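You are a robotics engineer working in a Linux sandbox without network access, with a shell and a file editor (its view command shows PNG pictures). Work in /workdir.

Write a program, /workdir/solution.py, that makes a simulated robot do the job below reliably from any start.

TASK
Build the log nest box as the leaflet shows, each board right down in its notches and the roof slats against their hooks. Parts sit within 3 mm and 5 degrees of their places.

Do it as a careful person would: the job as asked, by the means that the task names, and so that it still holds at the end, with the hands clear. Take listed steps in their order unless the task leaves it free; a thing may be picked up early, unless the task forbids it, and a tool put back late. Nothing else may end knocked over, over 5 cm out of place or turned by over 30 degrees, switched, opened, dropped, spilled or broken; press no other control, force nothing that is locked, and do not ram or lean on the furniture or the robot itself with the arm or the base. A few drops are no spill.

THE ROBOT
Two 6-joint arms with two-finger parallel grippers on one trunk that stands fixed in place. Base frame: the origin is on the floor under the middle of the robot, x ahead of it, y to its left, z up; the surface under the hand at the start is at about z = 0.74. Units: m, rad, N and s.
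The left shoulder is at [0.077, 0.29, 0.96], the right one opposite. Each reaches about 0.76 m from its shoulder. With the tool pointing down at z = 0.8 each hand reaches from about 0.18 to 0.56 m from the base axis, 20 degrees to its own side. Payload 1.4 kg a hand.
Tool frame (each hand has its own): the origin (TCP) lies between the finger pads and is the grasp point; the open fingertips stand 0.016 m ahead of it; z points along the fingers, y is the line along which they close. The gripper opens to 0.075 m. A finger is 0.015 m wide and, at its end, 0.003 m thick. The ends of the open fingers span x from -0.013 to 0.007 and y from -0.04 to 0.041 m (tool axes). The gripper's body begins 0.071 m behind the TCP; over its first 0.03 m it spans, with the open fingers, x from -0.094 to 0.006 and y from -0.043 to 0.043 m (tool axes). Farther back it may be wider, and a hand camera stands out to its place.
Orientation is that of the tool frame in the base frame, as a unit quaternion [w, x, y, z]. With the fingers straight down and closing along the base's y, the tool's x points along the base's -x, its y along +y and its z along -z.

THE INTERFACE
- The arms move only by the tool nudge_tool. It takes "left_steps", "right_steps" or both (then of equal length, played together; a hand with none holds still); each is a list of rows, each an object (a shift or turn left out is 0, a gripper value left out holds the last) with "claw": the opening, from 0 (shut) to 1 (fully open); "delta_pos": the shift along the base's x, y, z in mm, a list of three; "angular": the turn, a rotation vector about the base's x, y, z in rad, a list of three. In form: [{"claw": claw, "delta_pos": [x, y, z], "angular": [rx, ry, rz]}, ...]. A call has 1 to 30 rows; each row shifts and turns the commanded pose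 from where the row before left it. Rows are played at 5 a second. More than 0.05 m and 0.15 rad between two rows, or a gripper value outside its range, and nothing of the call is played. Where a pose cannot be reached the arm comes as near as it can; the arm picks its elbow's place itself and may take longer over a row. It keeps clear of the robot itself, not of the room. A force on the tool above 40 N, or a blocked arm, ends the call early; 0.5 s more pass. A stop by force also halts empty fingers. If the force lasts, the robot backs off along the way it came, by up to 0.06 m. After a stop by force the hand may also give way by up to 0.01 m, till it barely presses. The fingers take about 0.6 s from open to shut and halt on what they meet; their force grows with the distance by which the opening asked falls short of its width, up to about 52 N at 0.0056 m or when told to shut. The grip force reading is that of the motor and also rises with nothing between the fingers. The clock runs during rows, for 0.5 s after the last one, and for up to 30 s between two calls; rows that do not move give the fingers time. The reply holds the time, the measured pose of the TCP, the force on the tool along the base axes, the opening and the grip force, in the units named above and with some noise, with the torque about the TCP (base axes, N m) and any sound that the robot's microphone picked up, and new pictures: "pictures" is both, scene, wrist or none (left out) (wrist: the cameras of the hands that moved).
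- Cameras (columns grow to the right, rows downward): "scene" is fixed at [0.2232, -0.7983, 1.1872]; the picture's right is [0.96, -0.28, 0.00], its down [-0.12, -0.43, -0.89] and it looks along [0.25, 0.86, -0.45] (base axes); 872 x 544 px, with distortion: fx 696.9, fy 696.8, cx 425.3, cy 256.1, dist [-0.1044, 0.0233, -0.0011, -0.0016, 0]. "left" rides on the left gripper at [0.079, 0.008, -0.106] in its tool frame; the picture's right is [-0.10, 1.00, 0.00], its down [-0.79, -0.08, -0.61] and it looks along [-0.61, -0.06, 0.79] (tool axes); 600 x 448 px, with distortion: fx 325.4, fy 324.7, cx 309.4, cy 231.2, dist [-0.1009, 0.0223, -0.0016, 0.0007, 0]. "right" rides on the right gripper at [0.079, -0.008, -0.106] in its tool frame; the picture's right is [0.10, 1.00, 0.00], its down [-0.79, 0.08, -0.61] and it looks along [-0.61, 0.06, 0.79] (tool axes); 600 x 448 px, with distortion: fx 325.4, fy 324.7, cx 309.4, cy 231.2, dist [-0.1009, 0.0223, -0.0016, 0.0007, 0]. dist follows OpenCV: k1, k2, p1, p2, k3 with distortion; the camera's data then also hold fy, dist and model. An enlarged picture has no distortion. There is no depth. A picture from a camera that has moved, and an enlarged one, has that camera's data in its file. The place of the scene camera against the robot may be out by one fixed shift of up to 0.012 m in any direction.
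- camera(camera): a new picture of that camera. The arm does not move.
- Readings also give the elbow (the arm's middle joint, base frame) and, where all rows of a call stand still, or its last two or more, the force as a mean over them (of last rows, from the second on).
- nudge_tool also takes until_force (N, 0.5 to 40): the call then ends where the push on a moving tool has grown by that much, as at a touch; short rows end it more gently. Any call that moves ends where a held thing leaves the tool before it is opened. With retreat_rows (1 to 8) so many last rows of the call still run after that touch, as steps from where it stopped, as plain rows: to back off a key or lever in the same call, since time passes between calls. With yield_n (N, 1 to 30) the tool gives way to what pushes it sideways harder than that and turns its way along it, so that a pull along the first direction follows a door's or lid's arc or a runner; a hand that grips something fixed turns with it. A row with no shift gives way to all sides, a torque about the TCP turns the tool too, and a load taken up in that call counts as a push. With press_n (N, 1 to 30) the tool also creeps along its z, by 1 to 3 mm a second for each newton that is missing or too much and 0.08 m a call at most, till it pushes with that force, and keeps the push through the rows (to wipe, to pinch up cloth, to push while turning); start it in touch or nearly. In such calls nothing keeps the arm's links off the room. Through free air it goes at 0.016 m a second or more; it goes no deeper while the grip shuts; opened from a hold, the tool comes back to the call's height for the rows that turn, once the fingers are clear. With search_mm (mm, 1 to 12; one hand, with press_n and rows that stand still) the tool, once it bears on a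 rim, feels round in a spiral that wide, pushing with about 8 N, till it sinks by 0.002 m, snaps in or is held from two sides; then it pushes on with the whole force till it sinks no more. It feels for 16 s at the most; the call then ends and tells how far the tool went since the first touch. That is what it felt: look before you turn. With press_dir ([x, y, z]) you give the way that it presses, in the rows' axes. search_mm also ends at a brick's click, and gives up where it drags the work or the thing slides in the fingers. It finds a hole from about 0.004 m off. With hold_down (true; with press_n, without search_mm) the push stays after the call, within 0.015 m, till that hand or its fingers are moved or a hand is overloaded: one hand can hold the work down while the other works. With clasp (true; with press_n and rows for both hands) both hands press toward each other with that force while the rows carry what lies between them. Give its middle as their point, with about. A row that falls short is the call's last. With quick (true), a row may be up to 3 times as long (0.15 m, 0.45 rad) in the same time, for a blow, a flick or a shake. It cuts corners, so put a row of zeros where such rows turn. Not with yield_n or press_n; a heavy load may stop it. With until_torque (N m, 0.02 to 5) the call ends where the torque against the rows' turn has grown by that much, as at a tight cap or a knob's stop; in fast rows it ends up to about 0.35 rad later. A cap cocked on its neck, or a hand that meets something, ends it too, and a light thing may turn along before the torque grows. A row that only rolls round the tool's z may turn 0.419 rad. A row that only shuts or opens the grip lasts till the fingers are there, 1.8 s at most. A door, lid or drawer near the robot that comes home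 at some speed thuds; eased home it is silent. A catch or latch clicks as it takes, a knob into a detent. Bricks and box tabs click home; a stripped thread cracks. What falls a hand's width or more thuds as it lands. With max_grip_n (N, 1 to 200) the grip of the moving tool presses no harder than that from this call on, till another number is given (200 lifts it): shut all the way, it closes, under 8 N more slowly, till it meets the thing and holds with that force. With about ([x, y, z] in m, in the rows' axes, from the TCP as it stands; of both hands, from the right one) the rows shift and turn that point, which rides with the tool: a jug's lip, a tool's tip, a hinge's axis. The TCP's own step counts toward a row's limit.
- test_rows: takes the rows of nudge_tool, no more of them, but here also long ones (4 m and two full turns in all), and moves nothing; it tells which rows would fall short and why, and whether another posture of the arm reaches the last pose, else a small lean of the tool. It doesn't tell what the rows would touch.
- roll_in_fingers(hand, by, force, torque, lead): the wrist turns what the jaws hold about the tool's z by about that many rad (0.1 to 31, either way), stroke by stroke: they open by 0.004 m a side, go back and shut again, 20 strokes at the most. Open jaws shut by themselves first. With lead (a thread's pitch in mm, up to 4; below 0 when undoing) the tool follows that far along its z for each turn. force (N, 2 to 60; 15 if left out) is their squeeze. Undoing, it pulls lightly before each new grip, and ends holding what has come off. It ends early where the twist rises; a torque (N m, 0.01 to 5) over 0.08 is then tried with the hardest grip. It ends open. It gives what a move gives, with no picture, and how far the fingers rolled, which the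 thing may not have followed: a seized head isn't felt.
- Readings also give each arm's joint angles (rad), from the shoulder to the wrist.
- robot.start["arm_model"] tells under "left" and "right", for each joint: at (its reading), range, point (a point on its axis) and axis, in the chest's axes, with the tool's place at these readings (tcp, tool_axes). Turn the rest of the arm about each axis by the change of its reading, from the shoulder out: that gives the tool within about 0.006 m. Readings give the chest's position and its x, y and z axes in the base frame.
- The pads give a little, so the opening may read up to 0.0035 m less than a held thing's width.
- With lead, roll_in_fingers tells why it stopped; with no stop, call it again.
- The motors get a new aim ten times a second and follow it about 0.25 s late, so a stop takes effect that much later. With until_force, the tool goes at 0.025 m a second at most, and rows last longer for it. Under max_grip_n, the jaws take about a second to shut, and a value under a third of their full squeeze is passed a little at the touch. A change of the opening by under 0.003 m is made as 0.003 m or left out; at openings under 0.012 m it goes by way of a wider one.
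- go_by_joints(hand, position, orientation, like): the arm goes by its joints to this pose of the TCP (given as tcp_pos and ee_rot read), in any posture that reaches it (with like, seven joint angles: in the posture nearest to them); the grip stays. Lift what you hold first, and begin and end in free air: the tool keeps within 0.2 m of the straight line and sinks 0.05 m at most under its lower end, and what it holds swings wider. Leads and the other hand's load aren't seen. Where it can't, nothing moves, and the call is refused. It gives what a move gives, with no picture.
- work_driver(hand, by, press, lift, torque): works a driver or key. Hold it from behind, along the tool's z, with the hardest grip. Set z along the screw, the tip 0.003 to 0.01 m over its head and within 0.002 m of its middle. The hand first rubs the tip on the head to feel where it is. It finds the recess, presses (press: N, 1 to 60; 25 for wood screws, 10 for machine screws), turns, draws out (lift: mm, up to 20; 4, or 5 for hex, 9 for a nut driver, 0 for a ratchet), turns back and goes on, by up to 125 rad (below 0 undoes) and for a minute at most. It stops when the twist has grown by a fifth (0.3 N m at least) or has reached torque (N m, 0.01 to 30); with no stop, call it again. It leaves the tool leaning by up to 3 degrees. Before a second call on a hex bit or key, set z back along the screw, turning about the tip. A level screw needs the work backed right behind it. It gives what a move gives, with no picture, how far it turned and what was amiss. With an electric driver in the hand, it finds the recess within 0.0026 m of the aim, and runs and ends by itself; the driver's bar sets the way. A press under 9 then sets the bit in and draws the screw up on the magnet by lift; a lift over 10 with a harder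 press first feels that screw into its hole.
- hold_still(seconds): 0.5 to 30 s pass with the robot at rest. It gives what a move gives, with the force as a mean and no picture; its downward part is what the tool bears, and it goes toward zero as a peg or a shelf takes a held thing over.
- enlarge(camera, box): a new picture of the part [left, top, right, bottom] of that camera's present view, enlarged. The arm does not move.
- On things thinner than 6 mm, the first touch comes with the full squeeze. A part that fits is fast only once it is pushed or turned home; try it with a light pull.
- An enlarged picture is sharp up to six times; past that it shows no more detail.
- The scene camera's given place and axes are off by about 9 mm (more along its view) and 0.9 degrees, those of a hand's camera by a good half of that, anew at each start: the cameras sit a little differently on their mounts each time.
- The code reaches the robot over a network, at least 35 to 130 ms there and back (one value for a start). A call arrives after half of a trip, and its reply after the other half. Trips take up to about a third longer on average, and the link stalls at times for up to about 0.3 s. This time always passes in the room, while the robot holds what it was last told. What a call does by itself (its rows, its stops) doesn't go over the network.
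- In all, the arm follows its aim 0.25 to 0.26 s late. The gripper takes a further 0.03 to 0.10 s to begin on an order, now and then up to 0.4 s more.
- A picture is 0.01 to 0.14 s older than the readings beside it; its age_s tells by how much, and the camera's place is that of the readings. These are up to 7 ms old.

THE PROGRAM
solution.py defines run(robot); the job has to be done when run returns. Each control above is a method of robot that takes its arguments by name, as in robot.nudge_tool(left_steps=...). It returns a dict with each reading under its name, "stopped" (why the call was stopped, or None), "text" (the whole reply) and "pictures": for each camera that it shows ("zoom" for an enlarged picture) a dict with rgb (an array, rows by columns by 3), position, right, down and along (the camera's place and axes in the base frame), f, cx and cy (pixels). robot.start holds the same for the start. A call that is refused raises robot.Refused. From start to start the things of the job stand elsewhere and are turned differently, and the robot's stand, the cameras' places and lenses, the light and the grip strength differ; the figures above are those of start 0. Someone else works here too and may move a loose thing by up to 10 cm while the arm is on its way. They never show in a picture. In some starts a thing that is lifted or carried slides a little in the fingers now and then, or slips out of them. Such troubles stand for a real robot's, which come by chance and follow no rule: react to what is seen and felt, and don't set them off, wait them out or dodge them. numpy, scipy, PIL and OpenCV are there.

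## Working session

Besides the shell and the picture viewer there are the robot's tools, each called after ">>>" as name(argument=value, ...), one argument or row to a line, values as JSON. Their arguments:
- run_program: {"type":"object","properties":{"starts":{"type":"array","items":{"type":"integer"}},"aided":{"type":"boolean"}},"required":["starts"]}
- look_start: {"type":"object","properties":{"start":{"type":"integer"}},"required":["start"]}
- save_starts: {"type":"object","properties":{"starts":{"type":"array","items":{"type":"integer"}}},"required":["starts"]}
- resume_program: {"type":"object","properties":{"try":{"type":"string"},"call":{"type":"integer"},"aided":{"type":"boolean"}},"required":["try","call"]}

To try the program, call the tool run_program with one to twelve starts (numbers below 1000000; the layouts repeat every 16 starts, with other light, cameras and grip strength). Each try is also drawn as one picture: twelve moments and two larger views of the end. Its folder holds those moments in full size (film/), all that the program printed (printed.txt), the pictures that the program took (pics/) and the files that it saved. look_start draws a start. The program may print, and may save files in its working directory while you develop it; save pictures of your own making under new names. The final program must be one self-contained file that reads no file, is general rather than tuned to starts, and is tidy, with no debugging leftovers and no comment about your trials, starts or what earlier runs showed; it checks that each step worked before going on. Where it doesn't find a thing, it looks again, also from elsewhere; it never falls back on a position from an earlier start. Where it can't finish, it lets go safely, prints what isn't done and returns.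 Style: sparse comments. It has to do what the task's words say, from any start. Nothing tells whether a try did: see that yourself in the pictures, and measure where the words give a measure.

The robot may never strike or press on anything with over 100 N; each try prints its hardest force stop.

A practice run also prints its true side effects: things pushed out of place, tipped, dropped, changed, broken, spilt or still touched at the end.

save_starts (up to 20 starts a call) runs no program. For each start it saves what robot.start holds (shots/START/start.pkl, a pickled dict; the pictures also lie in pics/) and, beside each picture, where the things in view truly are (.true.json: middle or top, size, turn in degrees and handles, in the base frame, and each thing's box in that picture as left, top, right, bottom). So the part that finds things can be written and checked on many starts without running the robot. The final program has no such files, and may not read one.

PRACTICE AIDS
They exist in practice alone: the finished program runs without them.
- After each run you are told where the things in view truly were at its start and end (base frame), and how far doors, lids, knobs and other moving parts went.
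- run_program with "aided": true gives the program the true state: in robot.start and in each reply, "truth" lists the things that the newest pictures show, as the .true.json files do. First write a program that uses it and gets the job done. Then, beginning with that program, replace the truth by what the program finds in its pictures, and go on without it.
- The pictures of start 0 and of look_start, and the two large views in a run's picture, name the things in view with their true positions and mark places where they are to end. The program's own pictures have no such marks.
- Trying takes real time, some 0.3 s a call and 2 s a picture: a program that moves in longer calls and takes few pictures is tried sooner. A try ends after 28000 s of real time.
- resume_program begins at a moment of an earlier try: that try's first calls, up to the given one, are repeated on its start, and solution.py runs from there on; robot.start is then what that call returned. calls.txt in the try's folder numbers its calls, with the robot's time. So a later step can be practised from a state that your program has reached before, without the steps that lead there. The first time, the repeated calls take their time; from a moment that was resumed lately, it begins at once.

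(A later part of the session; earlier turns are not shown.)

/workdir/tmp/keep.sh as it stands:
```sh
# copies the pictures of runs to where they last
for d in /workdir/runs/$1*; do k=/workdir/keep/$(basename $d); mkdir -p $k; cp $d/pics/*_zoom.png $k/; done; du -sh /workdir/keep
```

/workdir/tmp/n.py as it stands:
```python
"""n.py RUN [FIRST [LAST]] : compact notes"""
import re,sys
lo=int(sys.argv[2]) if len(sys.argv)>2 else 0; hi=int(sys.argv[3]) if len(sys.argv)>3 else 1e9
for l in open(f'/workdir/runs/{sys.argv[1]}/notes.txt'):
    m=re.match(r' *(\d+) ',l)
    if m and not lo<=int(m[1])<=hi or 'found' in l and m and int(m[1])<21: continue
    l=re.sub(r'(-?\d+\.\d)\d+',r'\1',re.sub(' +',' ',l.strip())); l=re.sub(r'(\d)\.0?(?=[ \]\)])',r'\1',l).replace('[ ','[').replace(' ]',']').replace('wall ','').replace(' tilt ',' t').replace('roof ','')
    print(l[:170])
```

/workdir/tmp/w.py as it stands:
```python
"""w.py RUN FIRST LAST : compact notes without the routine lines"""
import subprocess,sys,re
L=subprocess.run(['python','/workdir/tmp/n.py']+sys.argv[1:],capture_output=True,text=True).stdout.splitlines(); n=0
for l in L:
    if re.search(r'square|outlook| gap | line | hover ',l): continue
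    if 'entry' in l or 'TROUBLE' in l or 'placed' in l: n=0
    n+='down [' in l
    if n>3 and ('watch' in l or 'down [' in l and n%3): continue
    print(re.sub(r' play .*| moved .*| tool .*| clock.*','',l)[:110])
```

>>> run_program(
  starts=[56,57,58,59,60,61,62,63,64,65,66,67],
  aided=true,
)

```text
start 56: the program ran to its end; ended at 918 s after 645 calls; force stops 0; side effects: none; picture: runs/031_start56/film.png
truly, at the start (base frame, m): nest box floor middle [0.433, 0.222, 0.767], turned 109.0 degrees; notched wall board middle [0.297, 0.367, 0.77], turned 13.0 degrees; notched wall board middle [0.465, 0.405, 0.77], turned 13.0 degrees; notched wall board middle [0.287, 0.411, 0.77], turned 13.0 degrees; notched wall board middle [0.455, 0.449, 0.77], turned 13.0 degrees; notched wall board middle [0.277, 0.455, 0.77], turned 13.0 degrees; notched wall board middle [0.445, 0.493, 0.77], turned 13.0 degrees; notched wall board middle [0.267, 0.499, 0.77], turned 13.0 degrees; notched wall board middle [0.435, 0.537, 0.77], turned 13.0 degrees; notched wall board middle [0.258, 0.543, 0.77], turned 13.0 degrees; notched wall board middle [0.425, 0.581, 0.77], turned 13.0 degrees; entrance gable middle [0.414, -0.14, 0.781], turned 13.0 degrees; plain gable middle [0.578, -0.103, 0.781], turned 13.0 degrees; green roof slat middle [0.376, 0.026, 0.757], turned -77.0 degrees; green roof slat middle [0.541, 0.063, 0.757], turned -77.0 degrees; green roof slat middle [0.393, -0.052, 0.757], turned -77.0 degrees
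truly, at the end (base frame, m): nest box floor middle [0.433, 0.222, 0.767], turned 109.0 degrees; notched wall board middle [0.417, 0.271, 0.785], turned 19.0 degrees; notched wall board middle [0.45, 0.172, 0.785], turned 19.0 degrees; notched wall board middle [0.385, 0.205, 0.805], turned -71.0 degrees; notched wall board middle [0.484, 0.238, 0.805], turned -71.0 degrees; notched wall board middle [0.418, 0.271, 0.825], turned 19.0 degrees; notched wall board middle [0.451, 0.172, 0.825], turned 19.0 degrees; notched wall board middle [0.484, 0.238, 0.845], turned -71.0 degrees; notched wall board middle [0.385, 0.205, 0.845], turned -71.0 degrees; notched wall board middle [0.418, 0.27, 0.864], turned 19.0 degrees; notched wall board middle [0.451, 0.172, 0.864], turned 19.0 degrees; entrance gable middle [0.483, 0.238, 0.896], turned -71.0 degrees; plain gable middle [0.385, 0.204, 0.896], turned 109.0 degrees; green roof slat middle [0.454, 0.166, 0.895], turned -71.0 degrees; green roof slat middle [0.414, 0.276, 0.895], turned -71.0 degrees; green roof slat middle [0.424, 0.246, 0.917], turned -71.0 degrees
the ridge would not go down
the ridge would not go down
a roof slat's end is out of reach
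a roof slat's end is out of reach
The nest box is built.
calls 645, real 2389 s, in calls 2064 s

start 57: the program ran to its end; ended at 811 s after 537 calls; force stops 0; side effects: none; picture: runs/031_start57/film.png
truly, at the start (base frame, m): nest box floor middle [0.416, -0.029, 0.767], turned -84.0 degrees; notched wall board middle [0.276, 0.132, 0.77], turned 6.0 degrees; notched wall board middle [0.447, 0.151, 0.77], turned 6.0 degrees; notched wall board middle [0.271, 0.176, 0.77], turned 6.0 degrees; notched wall board middle [0.442, 0.195, 0.77], turned 6.0 degrees; notched wall board middle [0.266, 0.221, 0.77], turned 6.0 degrees; notched wall board middle [0.437, 0.24, 0.77], turned 6.0 degrees; notched wall board middle [0.261, 0.266, 0.77], turned 6.0 degrees; notched wall board middle [0.432, 0.285, 0.77], turned 6.0 degrees; notched wall board middle [0.256, 0.311, 0.77], turned 6.0 degrees; notched wall board middle [0.427, 0.33, 0.77], turned 6.0 degrees; entrance gable middle [0.336, -0.385, 0.781], turned 6.0 degrees; plain gable middle [0.503, -0.366, 0.781], turned 6.0 degrees; green roof slat middle [0.316, -0.216, 0.757], turned -84.0 degrees; green roof slat middle [0.485, -0.197, 0.757], turned -84.0 degrees; green roof slat middle [0.324, -0.326, 0.757], turned -94.0 degrees
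truly, at the end (base frame, m): nest box floor middle [0.416, -0.029, 0.767], turned -84.0 degrees; notched wall board middle [0.422, -0.081, 0.825], turned 7.0 degrees; notched wall board middle [0.422, -0.081, 0.785], turned 6.0 degrees; notched wall board middle [0.423, -0.081, 0.864], turned -174.0 degrees; notched wall board middle [0.41, 0.023, 0.785], turned 7.0 degrees; notched wall board middle [0.365, -0.035, 0.805], turned -84.0 degrees; notched wall board middle [0.468, -0.023, 0.805], turned -84.0 degrees; notched wall board middle [0.411, 0.022, 0.825], turned 7.0 degrees; notched wall board middle [0.365, -0.035, 0.845], turned -84.0 degrees; notched wall board middle [0.411, 0.022, 0.864], turned 6.0 degrees; notched wall board middle [0.469, -0.024, 0.845], turned -83.0 degrees; entrance gable middle [0.365, -0.035, 0.896], turned 96.0 degrees; plain gable middle [0.469, -0.024, 0.896], turned 96.0 degrees; green roof slat middle [0.422, -0.087, 0.895], turned -84.0 degrees; green roof slat middle [0.41, 0.028, 0.895], turned 96.0 degrees; green roof slat middle [0.418, -0.056, 0.917], turned -84.0 degrees
the roof slat has moved
a roof slat slipped out of the right hand
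The nest box is built.
calls 537, real 2099 s, in calls 1802 s

start 58: the program ran to its end; ended at 705 s after 527 calls; force stops 0; side effects: none; picture: runs/031_start58/film.png
truly, at the start (base frame, m): nest box floor middle [0.43, -0.06, 0.767], turned 5.0 degrees; notched wall board middle [0.307, 0.154, 0.77], turned 1.0 degrees; notched wall board middle [0.553, 0.101, 0.77], turned -6.0 degrees; notched wall board middle [0.307, 0.199, 0.77], turned 1.0 degrees; notched wall board middle [0.479, 0.201, 0.77], turned 1.0 degrees; notched wall board middle [0.306, 0.244, 0.77], turned 1.0 degrees; notched wall board middle [0.478, 0.246, 0.77], turned 1.0 degrees; notched wall board middle [0.306, 0.289, 0.77], turned 1.0 degrees; notched wall board middle [0.478, 0.291, 0.77], turned 1.0 degrees; notched wall board middle [0.305, 0.334, 0.77], turned 1.0 degrees; notched wall board middle [0.477, 0.336, 0.77], turned 1.0 degrees; entrance gable middle [0.314, -0.366, 0.781], turned 1.0 degrees; plain gable middle [0.482, -0.364, 0.781], turned 1.0 degrees; green roof slat middle [0.311, -0.196, 0.757], turned -89.0 degrees; green roof slat middle [0.479, -0.209, 0.757], turned -93.0 degrees; green roof slat middle [0.312, -0.276, 0.757], turned -89.0 degrees
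truly, at the end (base frame, m): nest box floor middle [0.403, -0.067, 0.767], turned 90.0 degrees; notched wall board middle [0.403, -0.119, 0.864], turned 180.0 degrees; notched wall board middle [0.402, -0.119, 0.785], turned 0.0 degrees; notched wall board middle [0.403, -0.015, 0.785], turned 0.0 degrees; notched wall board middle [0.455, -0.067, 0.805], turned -90.0 degrees; notched wall board middle [0.351, -0.067, 0.805], turned -90.0 degrees; notched wall board middle [0.403, -0.119, 0.825], turned 0.0 degrees; notched wall board middle [0.403, -0.015, 0.825], turned 0.0 degrees; notched wall board middle [0.455, -0.067, 0.845], turned -90.0 degrees; notched wall board middle [0.351, -0.067, 0.845], turned -90.0 degrees; notched wall board middle [0.403, -0.015, 0.864], turned 0.0 degrees; entrance gable middle [0.351, -0.067, 0.896], turned 90.0 degrees; plain gable middle [0.455, -0.067, 0.896], turned 90.0 degrees; green roof slat middle [0.404, -0.009, 0.895], turned 90.0 degrees; green roof slat middle [0.402, -0.094, 0.917], turned -90.0 degrees; green roof slat middle [0.402, -0.125, 0.895], turned -90.0 degrees
The nest box is built.
calls 527, real 1906 s, in calls 1623 s

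start 59: the program ran to its end; ended at 823 s after 548 calls; force stops 0; side effects: nest wall30 on the floor; picture: runs/031_start59/film.png
truly, at the start (base frame, m): nest box floor middle [0.476, -0.09, 0.767], turned -121.0 degrees; notched wall board middle [0.391, 0.119, 0.77], turned -7.0 degrees; notched wall board middle [0.562, 0.098, 0.77], turned -7.0 degrees; notched wall board middle [0.397, 0.164, 0.77], turned -7.0 degrees; notched wall board middle [0.568, 0.143, 0.77], turned -7.0 degrees; notched wall board middle [0.402, 0.209, 0.77], turned -7.0 degrees; notched wall board middle [0.573, 0.188, 0.77], turned -7.0 degrees; notched wall board middle [0.408, 0.253, 0.77], turned -7.0 degrees; notched wall board middle [0.578, 0.233, 0.77], turned -7.0 degrees; notched wall board middle [0.413, 0.298, 0.77], turned -7.0 degrees; notched wall board middle [0.584, 0.277, 0.77], turned -7.0 degrees; entrance gable middle [0.331, -0.397, 0.781], turned -7.0 degrees; plain gable middle [0.498, -0.417, 0.781], turned -7.0 degrees; green roof slat middle [0.35, -0.228, 0.757], turned -97.0 degrees; green roof slat middle [0.519, -0.249, 0.757], turned -97.0 degrees; green roof slat middle [0.341, -0.308, 0.757], turned -97.0 degrees
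truly, at the end (base frame, m): nest box floor middle [0.476, -0.026, 0.767], turned -99.0 degrees; notched wall board middle [0.526, -0.034, 0.805], turned 80.0 degrees; notched wall board middle [0.484, 0.026, 0.785], turned -9.0 degrees; notched wall board middle [0.397, 0.164, 0.77], turned -7.0 degrees; notched wall board middle [0.424, -0.016, 0.805], turned -100.0 degrees; notched wall board middle [0.484, 0.026, 0.825], turned -10.0 degrees; notched wall board middle [0.467, -0.077, 0.785], turned -9.0 degrees; notched wall board middle [0.172, 0.453, 0.02], turned 47.0 degrees; notched wall board middle [0.467, -0.077, 0.825], turned -10.0 degrees; notched wall board middle [0.413, 0.298, 0.77], turned -7.0 degrees; notched wall board middle [0.584, 0.277, 0.77], turned -7.0 degrees; entrance gable middle [0.331, -0.397, 0.781], turned -7.0 degrees; plain gable middle [0.498, -0.417, 0.781], turned -7.0 degrees; green roof slat middle [0.35, -0.228, 0.757], turned -97.0 degrees; green roof slat middle [0.519, -0.249, 0.757], turned -97.0 degrees; green roof slat middle [0.341, -0.308, 0.757], turned -97.0 degrees
the wall board would not go down
the wall board would not go down
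the wall board would not go down
the wall board would not go down
the wall board would not go down
the wall board would not go down
the wall board would not go down
there is no room to lay the wall board down
there is no room to lay the wall board down
there is no room to lay the wall board down
Not in place: 6 wall board, 2 gable, 4 roof slat, 1 ridge
calls 548, real 2502 s, in calls 2222 s

start 60: the program ran to its end; ended at 721 s after 494 calls; force stops 0; side effects: none; picture: runs/031_start60/film.png
truly, at the start (base frame, m): nest box floor middle [0.454, -0.105, 0.767], turned -101.0 degrees; notched wall board middle [0.37, 0.09, 0.77], turned -11.0 degrees; notched wall board middle [0.539, 0.056, 0.77], turned -11.0 degrees; notched wall board middle [0.379, 0.134, 0.77], turned -11.0 degrees; notched wall board middle [0.548, 0.1, 0.77], turned -11.0 degrees; notched wall board middle [0.388, 0.178, 0.77], turned -11.0 degrees; notched wall board middle [0.557, 0.144, 0.77], turned -11.0 degrees; notched wall board middle [0.397, 0.223, 0.77], turned -11.0 degrees; notched wall board middle [0.565, 0.189, 0.77], turned -11.0 degrees; notched wall board middle [0.406, 0.267, 0.77], turned -11.0 degrees; notched wall board middle [0.574, 0.233, 0.77], turned -11.0 degrees; entrance gable middle [0.269, -0.42, 0.781], turned -11.0 degrees; plain gable middle [0.434, -0.453, 0.781], turned -11.0 degrees; green roof slat middle [0.302, -0.253, 0.757], turned -101.0 degrees; green roof slat middle [0.468, -0.287, 0.757], turned -101.0 degrees; green roof slat middle [0.286, -0.331, 0.757], turned -101.0 degrees
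truly, at the end (base frame, m): nest box floor middle [0.455, -0.106, 0.767], turned -101.0 degrees; notched wall board middle [0.506, -0.116, 0.805], turned 78.0 degrees; notched wall board middle [0.465, -0.055, 0.785], turned -12.0 degrees; notched wall board middle [0.506, -0.116, 0.845], turned 78.0 degrees; notched wall board middle [0.404, -0.095, 0.805], turned -102.0 degrees; notched wall board middle [0.445, -0.157, 0.785], turned -12.0 degrees; notched wall board middle [0.466, -0.055, 0.825], turned -12.0 degrees; notched wall board middle [0.445, -0.157, 0.825], turned -12.0 degrees; notched wall board middle [0.405, -0.095, 0.845], turned -102.0 degrees; notched wall board middle [0.445, -0.156, 0.864], turned -12.0 degrees; notched wall board middle [0.467, -0.055, 0.864], turned -12.0 degrees; entrance gable middle [0.405, -0.095, 0.896], turned 78.0 degrees; plain gable middle [0.507, -0.116, 0.896], turned 78.0 degrees; green roof slat middle [0.467, -0.049, 0.895], turned -102.0 degrees; green roof slat middle [0.444, -0.163, 0.895], turned -102.0 degrees; green roof slat middle [0.46, -0.079, 0.917], turned -102.0 degrees
The nest box is built.
calls 494, real 1958 s, in calls 1675 s

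start 61: the program ran to its end; ended at 662 s after 499 calls; force stops 0; side effects: none; picture: runs/031_start61/film.png
truly, at the start (base frame, m): nest box floor middle [0.437, -0.154, 0.767], turned 81.0 degrees; notched wall board middle [0.385, 0.058, 0.77], turned -15.0 degrees; notched wall board middle [0.551, 0.013, 0.77], turned -15.0 degrees; notched wall board middle [0.397, 0.102, 0.77], turned -15.0 degrees; notched wall board middle [0.563, 0.057, 0.77], turned -15.0 degrees; notched wall board middle [0.409, 0.145, 0.77], turned -15.0 degrees; notched wall board middle [0.575, 0.1, 0.77], turned -15.0 degrees; notched wall board middle [0.421, 0.189, 0.77], turned -15.0 degrees; notched wall board middle [0.587, 0.143, 0.77], turned -15.0 degrees; notched wall board middle [0.433, 0.232, 0.77], turned -15.0 degrees; notched wall board middle [0.599, 0.187, 0.77], turned -15.0 degrees; entrance gable middle [0.251, -0.444, 0.781], turned -15.0 degrees; plain gable middle [0.413, -0.488, 0.781], turned -15.0 degrees; green roof slat middle [0.295, -0.28, 0.757], turned -105.0 degrees; green roof slat middle [0.459, -0.324, 0.757], turned -105.0 degrees; green roof slat middle [0.273, -0.357, 0.757], turned -105.0 degrees
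truly, at the end (base frame, m): nest box floor middle [0.437, -0.153, 0.767], turned 82.0 degrees; notched wall board middle [0.489, -0.161, 0.805], turned 82.0 degrees; notched wall board middle [0.43, -0.204, 0.825], turned -8.0 degrees; notched wall board middle [0.489, -0.16, 0.845], turned 82.0 degrees; notched wall board middle [0.445, -0.102, 0.785], turned -8.0 degrees; notched wall board middle [0.429, -0.205, 0.785], turned -8.0 degrees; notched wall board middle [0.386, -0.146, 0.805], turned -98.0 degrees; notched wall board middle [0.386, -0.145, 0.845], turned -98.0 degrees; notched wall board middle [0.445, -0.101, 0.825], turned -8.0 degrees; notched wall board middle [0.43, -0.204, 0.864], turned -8.0 degrees; notched wall board middle [0.445, -0.101, 0.864], turned -8.0 degrees; entrance gable middle [0.386, -0.145, 0.896], turned 82.0 degrees; plain gable middle [0.489, -0.16, 0.896], turned 82.0 degrees; green roof slat middle [0.429, -0.21, 0.895], turned -98.0 degrees; green roof slat middle [0.446, -0.095, 0.895], turned -98.0 degrees; green roof slat middle [0.432, -0.179, 0.917], turned -98.0 degrees
The nest box is built.
calls 499, real 1832 s, in calls 1563 s

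start 62: the program ran to its end; ended at 711 s after 490 calls; force stops 0; side effects: none; picture: runs/031_start62/film.png
truly, at the start (base frame, m): nest box floor middle [0.485, 0.046, 0.767], turned -89.0 degrees; notched wall board middle [0.362, 0.22, 0.77], turned 1.0 degrees; notched wall board middle [0.534, 0.222, 0.77], turned 1.0 degrees; notched wall board middle [0.362, 0.265, 0.77], turned 1.0 degrees; notched wall board middle [0.534, 0.267, 0.77], turned 1.0 degrees; notched wall board middle [0.362, 0.31, 0.77], turned 1.0 degrees; notched wall board middle [0.534, 0.312, 0.77], turned 1.0 degrees; notched wall board middle [0.361, 0.355, 0.77], turned 1.0 degrees; notched wall board middle [0.533, 0.357, 0.77], turned 1.0 degrees; notched wall board middle [0.361, 0.4, 0.77], turned 1.0 degrees; notched wall board middle [0.533, 0.402, 0.77], turned 1.0 degrees; entrance gable middle [0.369, -0.3, 0.781], turned 1.0 degrees; plain gable middle [0.537, -0.298, 0.781], turned 1.0 degrees; green roof slat middle [0.367, -0.13, 0.757], turned -89.0 degrees; green roof slat middle [0.537, -0.128, 0.757], turned -89.0 degrees; green roof slat middle [0.368, -0.21, 0.757], turned -89.0 degrees
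truly, at the end (base frame, m): nest box floor middle [0.485, 0.046, 0.767], turned -89.0 degrees; notched wall board middle [0.486, -0.006, 0.785], turned 0.0 degrees; notched wall board middle [0.485, 0.098, 0.785], turned 0.0 degrees; notched wall board middle [0.538, 0.046, 0.805], turned -90.0 degrees; notched wall board middle [0.434, 0.045, 0.805], turned -90.0 degrees; notched wall board middle [0.485, 0.097, 0.825], turned 0.0 degrees; notched wall board middle [0.486, -0.007, 0.825], turned 0.0 degrees; notched wall board middle [0.538, 0.045, 0.845], turned -90.0 degrees; notched wall board middle [0.434, 0.044, 0.845], turned -90.0 degrees; notched wall board middle [0.486, -0.007, 0.864], turned 0.0 degrees; notched wall board middle [0.485, 0.097, 0.864], turned 0.0 degrees; entrance gable middle [0.538, 0.045, 0.896], turned 90.0 degrees; plain gable middle [0.434, 0.045, 0.896], turned 90.0 degrees; green roof slat middle [0.485, 0.103, 0.895], turned -90.0 degrees; green roof slat middle [0.485, -0.013, 0.895], turned -90.0 degrees; green roof slat middle [0.486, 0.018, 0.917], turned -90.0 degrees
a roof slat slipped out of the right hand
The nest box is built.
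calls 490, real 1823 s, in calls 1547 s

start 63: the program ran to its end; ended at 747 s after 542 calls; force stops 0; side effects: none; picture: runs/031_start63/film.png
truly, at the start (base frame, m): nest box floor middle [0.462, 0.015, 0.767], turned 100.0 degrees; notched wall board middle [0.331, 0.167, 0.77], turned 15.0 degrees; notched wall board middle [0.497, 0.211, 0.77], turned 15.0 degrees; notched wall board middle [0.32, 0.211, 0.77], turned 15.0 degrees; notched wall board middle [0.486, 0.255, 0.77], turned 15.0 degrees; notched wall board middle [0.308, 0.254, 0.77], turned 15.0 degrees; notched wall board middle [0.474, 0.298, 0.77], turned 15.0 degrees; notched wall board middle [0.297, 0.298, 0.77], turned 15.0 degrees; notched wall board middle [0.463, 0.342, 0.77], turned 15.0 degrees; notched wall board middle [0.285, 0.341, 0.77], turned 15.0 degrees; notched wall board middle [0.451, 0.385, 0.77], turned 15.0 degrees; entrance gable middle [0.466, -0.335, 0.781], turned 15.0 degrees; plain gable middle [0.629, -0.292, 0.781], turned 15.0 degrees; green roof slat middle [0.422, -0.171, 0.757], turned -75.0 degrees; green roof slat middle [0.586, -0.127, 0.757], turned -75.0 degrees; green roof slat middle [0.442, -0.248, 0.757], turned -75.0 degrees
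truly, at the end (base frame, m): nest box floor middle [0.463, 0.014, 0.767], turned 100.0 degrees; notched wall board middle [0.454, 0.065, 0.785], turned 10.0 degrees; notched wall board middle [0.472, -0.037, 0.785], turned 10.0 degrees; notched wall board middle [0.412, 0.004, 0.845], turned -79.0 degrees; notched wall board middle [0.514, 0.023, 0.805], turned -80.0 degrees; notched wall board middle [0.412, 0.004, 0.805], turned -80.0 degrees; notched wall board middle [0.473, -0.038, 0.825], turned 10.0 degrees; notched wall board middle [0.454, 0.064, 0.864], turned 11.0 degrees; notched wall board middle [0.514, 0.023, 0.845], turned -79.0 degrees; notched wall board middle [0.453, 0.064, 0.825], turned 11.0 degrees; notched wall board middle [0.473, -0.038, 0.864], turned 11.0 degrees; entrance gable middle [0.514, 0.023, 0.896], turned 101.0 degrees; plain gable middle [0.412, 0.004, 0.896], turned 101.0 degrees; green roof slat middle [0.473, -0.044, 0.895], turned -79.0 degrees; green roof slat middle [0.451, 0.07, 0.895], turned 101.0 degrees; green roof slat middle [0.468, -0.013, 0.917], turned -79.0 degrees
The nest box is built.
calls 542, real 2028 s, in calls 1739 s

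start 64: the program ran to its end; ended at 667 s after 478 calls; force stops 0; side effects: none; picture: runs/031_start64/film.png
truly, at the start (base frame, m): nest box floor middle [0.393, 0.032, 0.767], turned -26.0 degrees; notched wall board middle [0.27, 0.191, 0.77], turned 0.0 degrees; notched wall board middle [0.442, 0.19, 0.77], turned 0.0 degrees; notched wall board middle [0.27, 0.236, 0.77], turned 0.0 degrees; notched wall board middle [0.442, 0.235, 0.77], turned 0.0 degrees; notched wall board middle [0.27, 0.281, 0.77], turned 0.0 degrees; notched wall board middle [0.442, 0.28, 0.77], turned 0.0 degrees; notched wall board middle [0.27, 0.326, 0.77], turned 0.0 degrees; notched wall board middle [0.442, 0.325, 0.77], turned 0.0 degrees; notched wall board middle [0.27, 0.371, 0.77], turned 0.0 degrees; notched wall board middle [0.442, 0.37, 0.77], turned 0.0 degrees; entrance gable middle [0.272, -0.329, 0.781], turned 0.0 degrees; plain gable middle [0.44, -0.33, 0.781], turned 0.0 degrees; green roof slat middle [0.271, -0.159, 0.757], turned -90.0 degrees; green roof slat middle [0.441, -0.16, 0.757], turned -90.0 degrees; green roof slat middle [0.271, -0.239, 0.757], turned -90.0 degrees
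truly, at the end (base frame, m): nest box floor middle [0.385, 0.014, 0.767], turned 60.0 degrees; notched wall board middle [0.411, 0.058, 0.785], turned -30.0 degrees; notched wall board middle [0.359, -0.031, 0.785], turned -30.0 degrees; notched wall board middle [0.43, -0.013, 0.805], turned 59.0 degrees; notched wall board middle [0.412, 0.059, 0.825], turned -30.0 degrees; notched wall board middle [0.341, 0.04, 0.805], turned 59.0 degrees; notched wall board middle [0.359, -0.031, 0.825], turned -30.0 degrees; notched wall board middle [0.341, 0.041, 0.845], turned 59.0 degrees; notched wall board middle [0.36, -0.031, 0.864], turned -31.0 degrees; notched wall board middle [0.431, -0.012, 0.845], turned 60.0 degrees; notched wall board middle [0.413, 0.059, 0.864], turned -31.0 degrees; entrance gable middle [0.431, -0.012, 0.896], turned -120.0 degrees; plain gable middle [0.341, 0.04, 0.896], turned 60.0 degrees; green roof slat middle [0.415, 0.064, 0.895], turned 60.0 degrees; green roof slat middle [0.399, 0.038, 0.917], turned -120.0 degrees; green roof slat middle [0.372, -0.009, 0.917], turned -120.0 degrees
the floor has moved
the fingers missed the ridge
The nest box is built.
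calls 478, real 1836 s, in calls 1556 s

start 65: the program ran to its end; ended at 968 s after 672 calls; force stops 0; side effects: none; picture: runs/031_start65/film.png
truly, at the start (base frame, m): nest box floor middle [0.432, -0.012, 0.767], turned -87.0 degrees; notched wall board middle [0.302, 0.156, 0.77], turned 3.0 degrees; notched wall board middle [0.587, 0.104, 0.752], turned 76.0 degrees; notched wall board middle [0.299, 0.201, 0.77], turned 3.0 degrees; notched wall board middle [0.471, 0.21, 0.77], turned 3.0 degrees; notched wall board middle [0.297, 0.246, 0.77], turned 3.0 degrees; notched wall board middle [0.469, 0.255, 0.77], turned 3.0 degrees; notched wall board middle [0.295, 0.291, 0.77], turned 3.0 degrees; notched wall board middle [0.466, 0.3, 0.77], turned 3.0 degrees; notched wall board middle [0.292, 0.336, 0.77], turned 3.0 degrees; notched wall board middle [0.464, 0.345, 0.77], turned 3.0 degrees; entrance gable middle [0.331, -0.363, 0.781], turned 3.0 degrees; plain gable middle [0.499, -0.354, 0.781], turned 3.0 degrees; green roof slat middle [0.321, -0.193, 0.757], turned -87.0 degrees; green roof slat middle [0.491, -0.184, 0.757], turned -87.0 degrees; green roof slat middle [0.325, -0.273, 0.757], turned -87.0 degrees
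truly, at the end (base frame, m): nest box floor middle [0.432, -0.012, 0.767], turned -87.0 degrees; notched wall board middle [0.485, -0.01, 0.805], turned 93.0 degrees; notched wall board middle [0.43, 0.039, 0.785], turned 3.0 degrees; notched wall board middle [0.43, 0.039, 0.825], turned 3.0 degrees; notched wall board middle [0.435, -0.065, 0.785], turned 3.0 degrees; notched wall board middle [0.381, -0.016, 0.845], turned -87.0 degrees; notched wall board middle [0.436, -0.065, 0.825], turned 3.0 degrees; notched wall board middle [0.381, -0.016, 0.805], turned -87.0 degrees; notched wall board middle [0.485, -0.01, 0.845], turned -87.0 degrees; notched wall board middle [0.431, 0.039, 0.864], turned 3.0 degrees; notched wall board middle [0.436, -0.065, 0.864], turned 3.0 degrees; entrance gable middle [0.485, -0.01, 0.896], turned -87.0 degrees; plain gable middle [0.381, -0.016, 0.896], turned 93.0 degrees; green roof slat middle [0.428, 0.045, 0.895], turned 93.0 degrees; green roof slat middle [0.434, -0.071, 0.895], turned -87.0 degrees; green roof slat middle [0.43, 0.014, 0.917], turned -87.0 degrees
the fingers missed the roof slat
the fingers missed the roof slat
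the fingers missed the roof slat
the fingers missed the roof slat
the fingers missed the roof slat
the fingers missed the roof slat
the fingers missed the roof slat
the fingers missed the roof slat
the fingers missed the roof slat
the fingers missed the roof slat
the left arm was stopped: out of reach
The nest box is built.
calls 672, real 2425 s, in calls 2111 s

start 66: the program ran to its end; ended at 546 s after 345 calls; force stops 0; side effects: none; picture: runs/031_start66/film.png
truly, at the start (base frame, m): nest box floor middle [0.418, -0.092, 0.767], turned -169.0 degrees; notched wall board middle [0.311, 0.106, 0.77], turned -8.0 degrees; notched wall board middle [0.482, 0.081, 0.77], turned -8.0 degrees; notched wall board middle [0.318, 0.15, 0.77], turned -8.0 degrees; notched wall board middle [0.488, 0.125, 0.77], turned -8.0 degrees; notched wall board middle [0.324, 0.195, 0.77], turned -8.0 degrees; notched wall board middle [0.495, 0.17, 0.77], turned -8.0 degrees; notched wall board middle [0.331, 0.239, 0.77], turned -8.0 degrees; notched wall board middle [0.501, 0.214, 0.77], turned -8.0 degrees; notched wall board middle [0.338, 0.284, 0.77], turned -8.0 degrees; notched wall board middle [0.508, 0.259, 0.77], turned -8.0 degrees; entrance gable middle [0.238, -0.409, 0.781], turned -8.0 degrees; plain gable middle [0.404, -0.433, 0.781], turned -8.0 degrees; green roof slat middle [0.268, -0.216, 0.757], turned -92.0 degrees; green roof slat middle [0.43, -0.265, 0.757], turned -98.0 degrees; green roof slat middle [0.25, -0.32, 0.757], turned -98.0 degrees
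truly, at the end (base frame, m): nest box floor middle [0.43, -0.037, 0.767], turned -95.0 degrees; notched wall board middle [0.482, -0.041, 0.805], turned -95.0 degrees; notched wall board middle [0.442, -0.109, 0.821], turned 133.0 degrees; notched wall board middle [0.438, -0.184, 0.816], turned -142.0 degrees; notched wall board middle [0.425, -0.088, 0.785], turned -5.0 degrees; notched wall board middle [0.378, -0.032, 0.805], turned -95.0 degrees; notched wall board middle [0.434, 0.015, 0.785], turned -5.0 degrees; notched wall board middle [0.362, -0.173, 0.806], turned -48.0 degrees; notched wall board middle [0.434, 0.018, 0.828], turned -4.0 degrees; notched wall board middle [0.338, 0.284, 0.77], turned -8.0 degrees; notched wall board middle [0.432, -0.171, 0.778], turned 40.0 degrees; entrance gable middle [0.238, -0.409, 0.781], turned -8.0 degrees; plain gable middle [0.404, -0.433, 0.781], turned -8.0 degrees; green roof slat middle [0.268, -0.216, 0.757], turned -92.0 degrees; green roof slat middle [0.43, -0.265, 0.757], turned -98.0 degrees; green roof slat middle [0.25, -0.32, 0.757], turned -98.0 degrees
the floor has moved
the wall board or the house is not where it should be
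Not in place: 3 wall board, 2 gable, 4 roof slat, 1 ridge
calls 345, real 1484 s, in calls 1207 s

start 67: the program ran to its end; ended at 776 s after 540 calls; force stops 0; side effects: none; picture: runs/031_start67/film.png
truly, at the start (base frame, m): nest box floor middle [0.39, 0.011, 0.767], turned -92.0 degrees; notched wall board middle [0.257, 0.133, 0.77], turned 2.0 degrees; notched wall board middle [0.541, 0.08, 0.746], turned -85.0 degrees; notched wall board middle [0.255, 0.178, 0.77], turned 2.0 degrees; notched wall board middle [0.427, 0.183, 0.77], turned 2.0 degrees; notched wall board middle [0.254, 0.223, 0.77], turned 2.0 degrees; notched wall board middle [0.426, 0.228, 0.77], turned 2.0 degrees; notched wall board middle [0.253, 0.268, 0.77], turned 2.0 degrees; notched wall board middle [0.425, 0.273, 0.77], turned 2.0 degrees; notched wall board middle [0.252, 0.313, 0.77], turned 2.0 degrees; notched wall board middle [0.424, 0.318, 0.77], turned 2.0 degrees; entrance gable middle [0.273, -0.387, 0.781], turned 2.0 degrees; plain gable middle [0.441, -0.382, 0.781], turned 2.0 degrees; green roof slat middle [0.268, -0.217, 0.757], turned -88.0 degrees; green roof slat middle [0.438, -0.212, 0.757], turned -88.0 degrees; green roof slat middle [0.27, -0.297, 0.757], turned -88.0 degrees
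truly, at the end (base frame, m): nest box floor middle [0.39, 0.011, 0.767], turned -92.0 degrees; notched wall board middle [0.389, -0.042, 0.825], turned 179.0 degrees; notched wall board middle [0.389, -0.042, 0.785], turned 178.0 degrees; notched wall board middle [0.338, 0.012, 0.805], turned -92.0 degrees; notched wall board middle [0.392, 0.062, 0.785], turned -2.0 degrees; notched wall board middle [0.392, 0.062, 0.825], turned -1.0 degrees; notched wall board middle [0.442, 0.009, 0.805], turned -92.0 degrees; notched wall board middle [0.338, 0.012, 0.845], turned -91.0 degrees; notched wall board middle [0.442, 0.009, 0.845], turned -91.0 degrees; notched wall board middle [0.391, 0.062, 0.864], turned -1.0 degrees; notched wall board middle [0.389, -0.042, 0.864], turned -1.0 degrees; entrance gable middle [0.338, 0.012, 0.896], turned 89.0 degrees; plain gable middle [0.442, 0.009, 0.896], turned 89.0 degrees; green roof slat middle [0.392, 0.069, 0.895], turned -91.0 degrees; green roof slat middle [0.388, -0.048, 0.895], turned -91.0 degrees; green roof slat middle [0.391, 0.038, 0.917], turned -91.0 degrees
The nest box is built.
calls 540, real 2054 s, in calls 1742 s
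```

```bash
cd /workdir; sh tmp/keep.sh 031; rm -rf keep/026*; cp -r src tmp/src_031; OMP_NUM_THREADS=1 python tmp/fin.py 031; grep -h -E " tap | end " runs/031_start5[678]/notes.txt runs/031_start6[01]/notes.txt | tr -s ' ' | cut -c1-170
```

```text
2.7G	/workdir/keep
start56 15 boards 1.7 max 2.2 (-1.4 -0.4 -0.4) (-0.3 -0.1 -0.4) (1.3 0.2 -0.3) (1.8 -1.2 0.7) (1.3 0.7 -0.4) | bel 0.4 1.4 0.8 -0.0 (-0.6 0.3 1.1)
start57 15 boards 1.5 max 1.6 (1.0 1.1 -0.4) (0.2 0.5 -0.4) (-0.7 -0.3 0.1) (-0.4 0.5 -0.5) (-1.2 -0.1 0.2) | bel 0.0 -0.6 -0.6 0.1 (0.5 -0.8 1.3)
start58 15 boards 0.9 max 0.9 (-0.2 -0.1 -0.4) (0.2 -0.1 -0.4) (-0.8 -0.1 -0.1) (-0.6 -0.1 -0.1) (-0.7 -0.1 0.2) | bel -0.8 -0.5 -0.5 -0.2 (-1.0 -0.1 1.4)
start59 10 boards 556.7 max 556.7 (382.3 34.7 -115.4) (390.2 -29.3 -115.4) (-86.1 -278.1 26.1) | bel
start60 15 boards 1.9 max 1.9 (-0.3 1.0 -0.4) (-0.8 0.8 -0.4) (0.5 -0.2 0.0) (-0.6 -0.2 -0.0) (0.4 -0.3 0.4) | bel -0.5 0.3 0.4 -0.9 (-0.4 0.1 1.7)
start61 15 boards 1.2 max 1.4 (0.6 -0.2 -0.4) (1.0 -0.3 -0.4) (-0.2 -0.8 0.4) (0.4 0.5 -0.5) (-1.3 0.6 -0.3) | bel 0.6 -0.6 -0.8 0.6 (0.2 1.1 1.2)
start62 15 boards 1.5 max 1.6 (1.4 0.6 -0.4) (0.4 0.6 -0.4) (-0.9 -0.8 0.4) (-0.2 0.6 -0.6) (0.4 -0.8 0.7) | bel -0.7 -0.1 0.1 0.4 (-0.3 -0.3 1.5)
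start63 15 boards 1.3 max 1.9 (-0.6 -0.1 -0.4) (-0.1 0.2 -0.4) (1.8 0.4 -0.4) (-0.5 -0.7 0.3) (0.1 -0.3 0.4) | bel -0.6 0.3 0.1 -0.9 (-0.2 -0.8 1.6)
start64 15 boards 1.7 max 1.7 (0.2 -0.7 -0.4) (1.1 -0.6 -0.4) (-0.2 -0.5 0.2) (0.4 -0.8 0.7) (0.2 0.5 -0.3) | bel -0.7 0.5 -0.6 0.2 (-1.1 -1.3 1.9)
start65 15 boards 1.6 max 1.6 (0.3 0.7 -0.4) (0.8 0.5 -0.4) (-1.5 -0.5 0.2) (1.3 0.2 -0.3) (1.0 0.3 -0.1) | bel -0.2 0.6 0.1 0.6 (1.4 -0.0 1.7)
start66 9 boards 286.1 max 418.2 (397.0 -43.7 -115.4) (387.4 -107.2 -115.4) (-154.9 -275.6 24.4) | bel
start67 15 boards 1.2 max 1.2 (0.1 -0.1 -0.4) (0.1 -0.1 -0.4) (-0.4 -0.6 0.3) (-0.2 -0.4 0.2) (-0.1 -0.4 0.4) | bel 0.2 -0.7 0.4 0.5 (1.1 0.1 1.7)
573 end [-0.85 -0.63 0.58] [-0.83 -1.18 0.47] [-1.31 0.75 0.52] [ 1.3 -0.11 1.17] [-1.7 0.71 0.09] [ 1.89 -0.24 1.02] [-0.52 -0.02 0.84]
579 tap 1.60 1.94 [-0.42 -3.29 -4.67]
581 tap 1.78 1.33 [-0.83 -0.4 0.12]
583 tap 1.34 1.05 [-1.41 -0.59 0.25]
585 tap 0.17 0.80 [-0.92 -0.33 0.42]
586 TROUBLE a roof slat's end is out of reach
590 end [-0.86 -0.62 0.59] [-0.73 -1.24 0.22] [0.27 0.89 0.39] [ 1.3 -0.14 1.14] [-1.44 0.74 0.14] [ 1.81 -0.26 1.03] [-0.49 -0. 0.93]
597 tap 1.81 3.41 [-1.86 -3.06 -4. ]
599 tap 1.07 0.90 [ 0.34 -0.06 -0.01]
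601 tap 1.04 1.01 [-0.48 -0.25 -0.14]
603 tap 1.03 0.91 [-1.09 0.08 0.34]
605 tap -0.45 1.16 [-0.6 0.07 0.61]
612 tap 1.85 4.33 [-2.3 -0.93 -0.6 ]
614 tap 1.30 3.09 [-1.86 -1.54 -0.42]
616 tap 0.46 2.40 [-1.25 -0.38 0.07]
621 end [-0.9 -0.64 0.59] [-0.63 -1.28 0.22] [0.21 0.92 0.25] [ 1.33 -0.14 1.13] [0.81 0.79 0.14] [-1.39 -0.35 1.07] [-0.58 0.08 0.97]
621 TROUBLE a roof slat's end is out of reach
625 end [-0.9 -0.65 0.59] [-0.64 -1.28 0.23] [0.31 0.81 0.24] [ 1.28 -0.1 1.05] [0.83 0.79 0.14] [-1.59 -0.34 1.05] [-0.57 0.1 0.98]
632 tap 1.70 4.10 [-2.24 0.28 -1.92]
634 tap 1.70 3.32 [-1.19 2.38 -1.47]
636 tap 1.79 2.23 [-0.07 0.43 -0.11]
638 tap 0.53 2.32 [-0.17 1.02 0.32]
644 end [-0.9 -0.82 0.52] [-0.69 -1.3 0.27] [0.36 0.92 0.14] [ 1.41 -0.17 1.13] [0.84 0.96 0.16] [-0. -0.49 0.99] [-0.64 0.29 1.05]
517 end [0.28 1.48 0.59] [0.21 1.12 0.72] [0.25 0.28 0.88] [-0.98 0.56 0.82] [-0.28 0.22 1.02] [-1.54 0.28 0.77] [ 0.66 -0.38 1.22]
523 tap 1.10 2.29 [-0.12 -4.28 -5.23]
525 tap 1.27 1.67 [-0.33 -0.31 -1.6 ]
527 tap 1.63 0.61 [-0.53 1.3 0.55]
529 tap 1.17 0.44 [-1.06 0.89 0.46]
531 tap 0.40 0.60 [-1.26 0.6 0.55]
536 end [0.66 1.37 0.64] [0.72 0.95 0.71] [ 0.02 -0.28 1.24] [-0.58 1.09 0.44] [-0.62 -0.22 1.31] [0.08 0.72 0.45] [ 0.45 -0.81 1.29]
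475 end [-0.51 -0.69 0.71] [ 0.45 -0.57 0.96] [1.65 0.52 1.23] [-0.62 0.42 1.08] [-0.73 0.51 1.18] [-0.37 0.3 1.15] [-0.65 0. 1.52]
481 end [-0.51 -0.7 0.7 ] [ 0.45 -0.57 0.96] [1.6 0.53 1.2 ] [-0.66 0.48 1.06] [-0.88 0.51 1.19] [-0.21 0.31 1.15] [-0.68 0.03 1.51]
487 end [-0.51 -0.7 0.71] [ 0.46 -0.57 0.95] [1.69 0.58 1.15] [-0.85 0.6 1.01] [-0.69 0.55 1.15] [-0.47 0.3 1.16] [-0.69 0.07 1.51]
494 tap 1.84 4.16 [-3.04 2.06 -1.98]
496 tap 1.83 2.97 [ 1.76 -1.48 0.7 ]
498 tap 1.78 2.98 [ 0.55 -1.07 1.19]
500 tap 1.67 3.02 [-0.62 -0.91 1.18]
502 tap 1.31 3.00 [-1.91 -0.03 0.34]
504 tap -0.25 1.82 [-1.02 -0.31 -0.76]
510 end [-0.41 -0.97 0.65] [ 0.48 -0.8 0.9 ] [-0.95 0.25 1.1 ] [-0.55 0.68 0.92] [-1.42 0.32 1.12] [-0.35 0.06 1.15] [-0.94 -0.13 1.45]
518 tap 1.26 2.30 [-0.21 -4.54 -3.23]
520 tap 0.69 2.52 [-0.66 -1.63 -1.34]
526 end [-0.42 -0.99 0.65] [ 0.5 -0.91 0.92] [-0.77 0.47 1.05] [-0.54 0.63 0.91] [-0.47 0.33 1.07] [-0.22 0.05 1.15] [-0.96 -0.12 1.42]
493 end [ 0.42 -0.8 0.92] [-0.3 -1.11 0.88] [-0.48 0.6 0.98] [0.28 0.67 1.22] [0.38 0.34 0.97] [-0.9 0.35 1.15] [-0.4 0.1 1.69]
469 end [-1.7 0.69 0.94] [-0.64 0.37 0.47] [0.59 1.47 0.1 ] [-0.53 -0.63 1.53] [-1.25 1.4 0.18] [-1.23 -0.8 1.45] [-0.03 1.04 1.32]
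475 tap 1.13 2.85 [-0.56 -0.12 0.05]
477 tap 1.18 1.85 [-1.94 -0.49 -1.68]
479 tap 0.87 0.67 [ 0.28 0.22 -0.96]
481 tap 0.83 0.64 [-0.28 -0.07 -0.95]
483 tap 0.79 0.24 [-0.19 0.63 -0.1 ]
492 tap 0.68 3.87 [-1.09 -3.89 -3.78]
498 end [-1.8 0.94 0.91] [-1.05 0.69 0.61] [ 0.62 1.56 -0.04] [-0.59 -0.73 1.62] [-0.8 1.54 0.03] [ 0.58 -0.89 1.49] [0.22 1.14 1.24]
```

```bash
cd /workdir && python tmp/w.py 031_start66 150 345 | grep -v "watch True" | cut -c1-130
```

```text
156 entry True [-0.5 0.3 33.6]
160 slid board (395.3 -12.7 804.9 | -98 t0.5) 16.4 26.9 0.6 [3.2 23.2 0.2]
160 down [0.4 -0 0.3] [-0.3 -0.1 -0.1]
167 placed [-0.3 0.3 0.5] [0.4 0 -0.5] 0 (443.9 -41.8 749.5 | 82.6 t0)
167 choose board 2 0.2
169 take left board (510.2 221.1 769.8 | 171.7 t0.1)
180 entry True [-2.3 0.7 27.1]
186 down [-0 -0 0.5] [-0.1 -0 0]
190 placed [0.3 -0.8 0.6] [-0.1 0 0] 0 (443.9 -42 749.5 | 82.6 t0)
190 choose board 2 0.8
192 take left board (516.7 265.8 769.7 | 171.7 t0.3)
204 entry True [-0.2 -0.7 33.6]
211 down [-0.4 -0.3 0.9] [0.2 -0.2 -0.3]
218 placed [0.2 0.2 0.8] [0.2 0 -0.2] 0 (443.8 -42.2 749.5 | 82.6 t0.1)
218 choose board 3 1.4
221 take right board (490.8 87.2 769.7 | -8.2 t0.4)
233 entry True [-0.6 -0.9 37.6]
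238 down [-0.1 -0.1 0.6] [-0.1 -0.2 -0.1]
242 placed [1 -0.4 0.7] [0.1 0 -0.1] 0 (444 -41.6 749.5 | 82.7 t0)
242 choose board 3 0.1
244 take left board (339.6 245.8 769.7 | -8.2 t0.1)
256 entry True [2.2 -1.8 32.6]
260 down [-0.7 2.1 10.5] [0.4 -0.2 0.1]
264 down [-0.6 0.2 0.7] [-0.2 -0.1 0.1]
268 placed [0.5 0 0.5] [0.9 -0 -0] 0 (444 -41.7 749.5 | 82.6 t0)
268 choose board 4 0.9
271 take right board (326.9 156.6 769.8 | -8.2 t0.1)
283 entry True [-0.9 -0.1 32.1]
288 refind board (391.2 -34 844.7 | -97.8 t7.8) 93.3 115.5 0.6 [-0.9 0.3 -0.2]
288 refind board (388.9 -33.6 844.9 | -97.9 t0.4) 86.4 110.5 0.6 [-3.3 0.8 -0.1]
289 down [0 0.9 14.7] [1.9 4.2 -0.7]
292 refind board (494.6 -49.7 844.5 | 82.4 t2) 43.3 48.5 0.6 [-2.3 1.1 -0.8]
292 refind board (494.5 -49.9 844.9 | 82.6 t0.8) 38.1 48.7 0.6 [-2.4 0.9 -0.3]
293 down [2.5 -0.6 10.3] [-0.2 -0.2 0.2]
297 down [-0.4 0 0.6] [-0.2 -0 0.1]
301 placed [1.2 0.4 0.7] [0.1 -0 -0] 0 (443.8 -41.8 749.5 | 82.7 t0)
301 choose board 3 0.4
303 take right board (394.1 -35.7 845.3 | -97.7 t7.4)
310 refind floor (446.7 -39.6 749.5 | 80.4 t0) 66.5 314.7 0.6 [2.8 2.3 -0]
310 refind floor (477.5 -10.4 749.5 | 78.3 t0) 60.9 324.8 0.6 [33.6 31.4 0]
310 refind floor (443.4 -52.9 749.4 | 81.7 t0.1) 51.8 333.8 0.6 [-0.3 -10.9 -0.1]
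310 refind board (432.5 -90.8 864.3 | -7.7 t4) 57.5 138 0.6 [-3.4 3 -0.8]
310 refind board (430.5 -91.8 865.2 | -9 t0.3) 35.5 146.6 0.6 [-5.4 2 0]
311 TROUBLE the board or the house is not where it should be
311 inspect [435.9 -93.8 865.1] left (388.8 -87.4 984.4 | 16.9 t24.6)
314 refind board (436.9 -89.7 866.9 | -7.2 t2.4) 16.4 59.2 0.6 [0.9 4.2 1.8]
314 refind board (409.7 -93.7 865.1 | -7.8 t0.2) 34.7 89 0.6 [-26.2 0.2 -0]
314 inspect [435.9 -93.9 865.1] left (390.2 -71.8 988.9 | 17.3 t25.9)
316 refind floor (446.1 -30.7 749.5 | 83.1 t0) 94.1 304 0.6 [2.2 11.3 0]
316 refind floor (446.1 -30.6 749.5 | 83.2 t0) 93.6 304.4 0.6 [2.1 11.4 0]
316 refind floor (445.9 -30.7 749.6 | 83 t0.1) 94.9 304.4 0.6 [2 11.3 0]
316 refind board (438.7 -91.2 863.3 | -7.4 t0.2) 18.8 73.9 0.6 [2.7 2.8 -1.8]
316 refind board (410 -90.8 865.1 | -7.1 t0.1) 24.4 80.2 0.6 [-26 3.2 -0]
316 inspect [435.9 -93.9 865.1] left (374.9 -87 970.4 | 25.8 t32.3)
318 inspect [435.9 -94.1 865] left (383.1 -79.9 973.7 | 19.1 t28.8)
320 refind floor (441.9 -57.7 749.5 | 82.6 t0) 84.7 330.3 0.6 [-1.9 -15.5 -0]
320 refind floor (441.9 -57.8 749.5 | 82.6 t0) 84.5 330.3 0.6 [-2 -15.7 -0]
320 refind floor (442.3 -58 749.4 | 82.5 t0.3) 91.5 330.3 0.6 [-1.6 -15.9 -0.1]
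320 refind board (436.7 -94 863.7 | -7.8 t1.5) 25.7 75.7 0.6 [0.7 0.1 -1.4]
320 refind board (442.9 -95.1 865.1 | -7.3 t0.2) 25.1 79 0.6 [6.8 -0.9 0]
320 inspect [435.9 -94.1 865] left (376.1 -89.8 972.8 | 11.9 t31.1)
322 refind floor (444 -42.3 749.5 | 82.6 t0) 93 336.4 0.6 [0.1 -0.1 -0]
322 refind floor (444 -42.3 749.5 | 82.6 t0) 93.2 336.8 0.6 [0.1 -0.1 -0]
322 refind floor (444.4 -42.4 749.5 | 82.5 t0.3) 93.9 326.7 0.6 [0.4 -0.2 -0]
322 refind board (437.3 -94.5 865.7 | -8.2 t1.5) 5.2 44.6 0.6 [1.3 -0.3 0.6]
322 refind board (441.1 -93.9 865.1 | -7.9 t0.2) 10.2 60.1 0.6 [5.1 0.2 0]
322 inspect [435.9 -94.1 865] left (385.1 -93.3 976.3 | 24.7 t26.6)
324 refind board (444.2 -93 864.9 | -7.7 t2.2) 10.7 67.2 0.6 [8.2 1.1 -0.1]
324 refind board (443.4 -94.2 865.1 | -7.1 t0.2) 9.3 67.1 0.6 [7.4 0 0]
324 inspect [435.9 -94.2 865] left (378.4 -95 974.9 | 41.8 t30.1)
326 refind floor (442.1 -58 749.5 | 82.9 t0.1) 89.3 329.1 0.6 [-1.8 -15.8 0]
326 refind floor (442.1 -58.1 749.5 | 82.8 t0.1) 89.6 329.1 0.6 [-1.7 -15.9 0]
326 refind floor (442.2 -58.3 749.5 | 82.7 t0.3) 94.6 326.2 0.6 [-1.6 -16.1 0]
326 refind board (437.4 -94.1 863.9 | -7.3 t0.9) 28.2 70.6 0.6 [1.4 0.1 -1.1]
326 refind board (437.4 -94.1 865.1 | -7.3 t0.2) 27 74.7 0.6 [1.4 0 -0]
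326 lost board (435.9 -94.2 865.1 | -7.3 t0.2)
326 inspect [495.2 -49.2 845] left (448.8 -49.1 954.3 | 21.7 t24.5)
328 refind floor (444.5 -40.7 749.5 | 83.8 t0.1) 81.9 332.9 0.6 [0.5 1.4 0]
328 refind floor (444.5 -40.7 749.5 | 83.8 t0.1) 81.9 333.9 0.6 [0.6 1.4 0]
328 refind floor (444.7 -40.7 749.6 | 83.3 t0.4) 89.4 333.6 0.6 [0.8 1.5 0]
328 inspect [495.2 -49.2 845] left (448.4 -46.5 966.4 | 29.1 t24.2)
330 refind floor (445.2 -38.2 749.5 | 82.8 t0) 91.7 322.2 0.6 [1.3 4 0]
330 refind floor (445.2 -38.1 749.5 | 82.8 t0) 92.2 322.6 0.6 [1.3 4 0]
330 refind floor (445 -38.2 749.6 | 82.7 t0.3) 96 323.8 0.6 [1.1 3.9 0]
330 inspect [495.2 -49.2 845] left (468.4 -29.1 971.4 | 29.1 t17.8)
332 refind floor (444.4 -42.4 749.5 | 82.5 t0.1) 103.6 299.2 0.6 [0.5 -0.2 0]
332 refind floor (444.4 -42.4 749.5 | 82.5 t0.1) 103.5 299.2 0.6 [0.5 -0.2 0]
332 refind floor (444.4 -42.4 749.6 | 82.6 t0.3) 108 303.4 0.6 [0.4 -0.2 0]
332 inspect [495.2 -49.2 845] left (458.7 -33.3 964.2 | 39.4 t21.1)
334 refind floor (444.8 -42.1 749.5 | 82.7 t0) 105.7 337.7 0.6 [0.8 0 0]
334 refind floor (444.8 -42.1 749.5 | 82.7 t0) 105.7 337.7 0.6 [0.8 0 0]
334 refind floor (444.5 -42.1 749.6 | 82.7 t0.3) 110.3 329.2 0.6 [0.5 0 0]
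334 inspect [495.2 -49.2 845] left (443 -53.1 963.8 | 27.6 t26.8)
336 refind floor (445.8 -34.5 749.5 | 82.8 t0) 77.9 299.8 0.6 [1.8 7.7 0]
336 refind floor (446.4 -29 749.5 | 83 t0) 95.8 302.7 0.6 [2.4 13.1 0]
336 refind floor (446.2 -29.1 749.6 | 83 t0.2) 99 304.8 0.6 [2.2 13 0]
339 refind floor (438.1 -29.9 749.5 | 87.9 t0) 29.1 289.9 0.6 [-5.7 12.2 0]
339 refind floor (422.9 14.2 749.5 | 85.4 t0) 45.7 238.6 0.6 [-21 56.3 0]
339 refind floor (444.6 -38.3 749.6 | 82.5 t0.1) 35 289.2 0.6 [0.7 3.8 0]
339 refind board (361.5 -158.6 824.4 | 135.4 t9.1) 26.5 70.3 0.4 [0.2 -0 0.9]
339 refind board (362.7 -160.1 829.7 | 135.5 t11.7) 25.8 66.4 0.4 [1.3 -1.5 6.2]
339 refind board (360.6 -157.7 820.6 | 135.5 t7.6) 25.6 69.4 0.4 [-0.7 0.9 -2.8]
344 refind floor (438.9 -30.9 749.5 | 85 t0) 94.9 247.3 0.6 [-5 11.2 0]
344 refind floor (438.8 -30.7 749.5 | 85.1 t0) 94.4 247.3 0.6 [-5.1 11.4 0]
344 refind floor (442.4 -34.6 749.7 | 82.1 t0.2) 59.2 247 0.6 [-1.5 7.5 0.1]
344 refind board (357.8 -154.2 792.3 | 133.9 t10) 57.5 140.6 0.6 [-6.1 4.6 -1.3]
344 refind board (354.4 -152.1 793.2 | 133.6 t3.3) 51.9 133.9 0.6 [-9.5 6.7 -0.5]
344 lost board (364 -158.8 793.7 | 134.3 t3.1)
344 set down (364 -158.8 793.7 | 134.3 t3.1) (350 -150 769.8 | 140 t0)
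```

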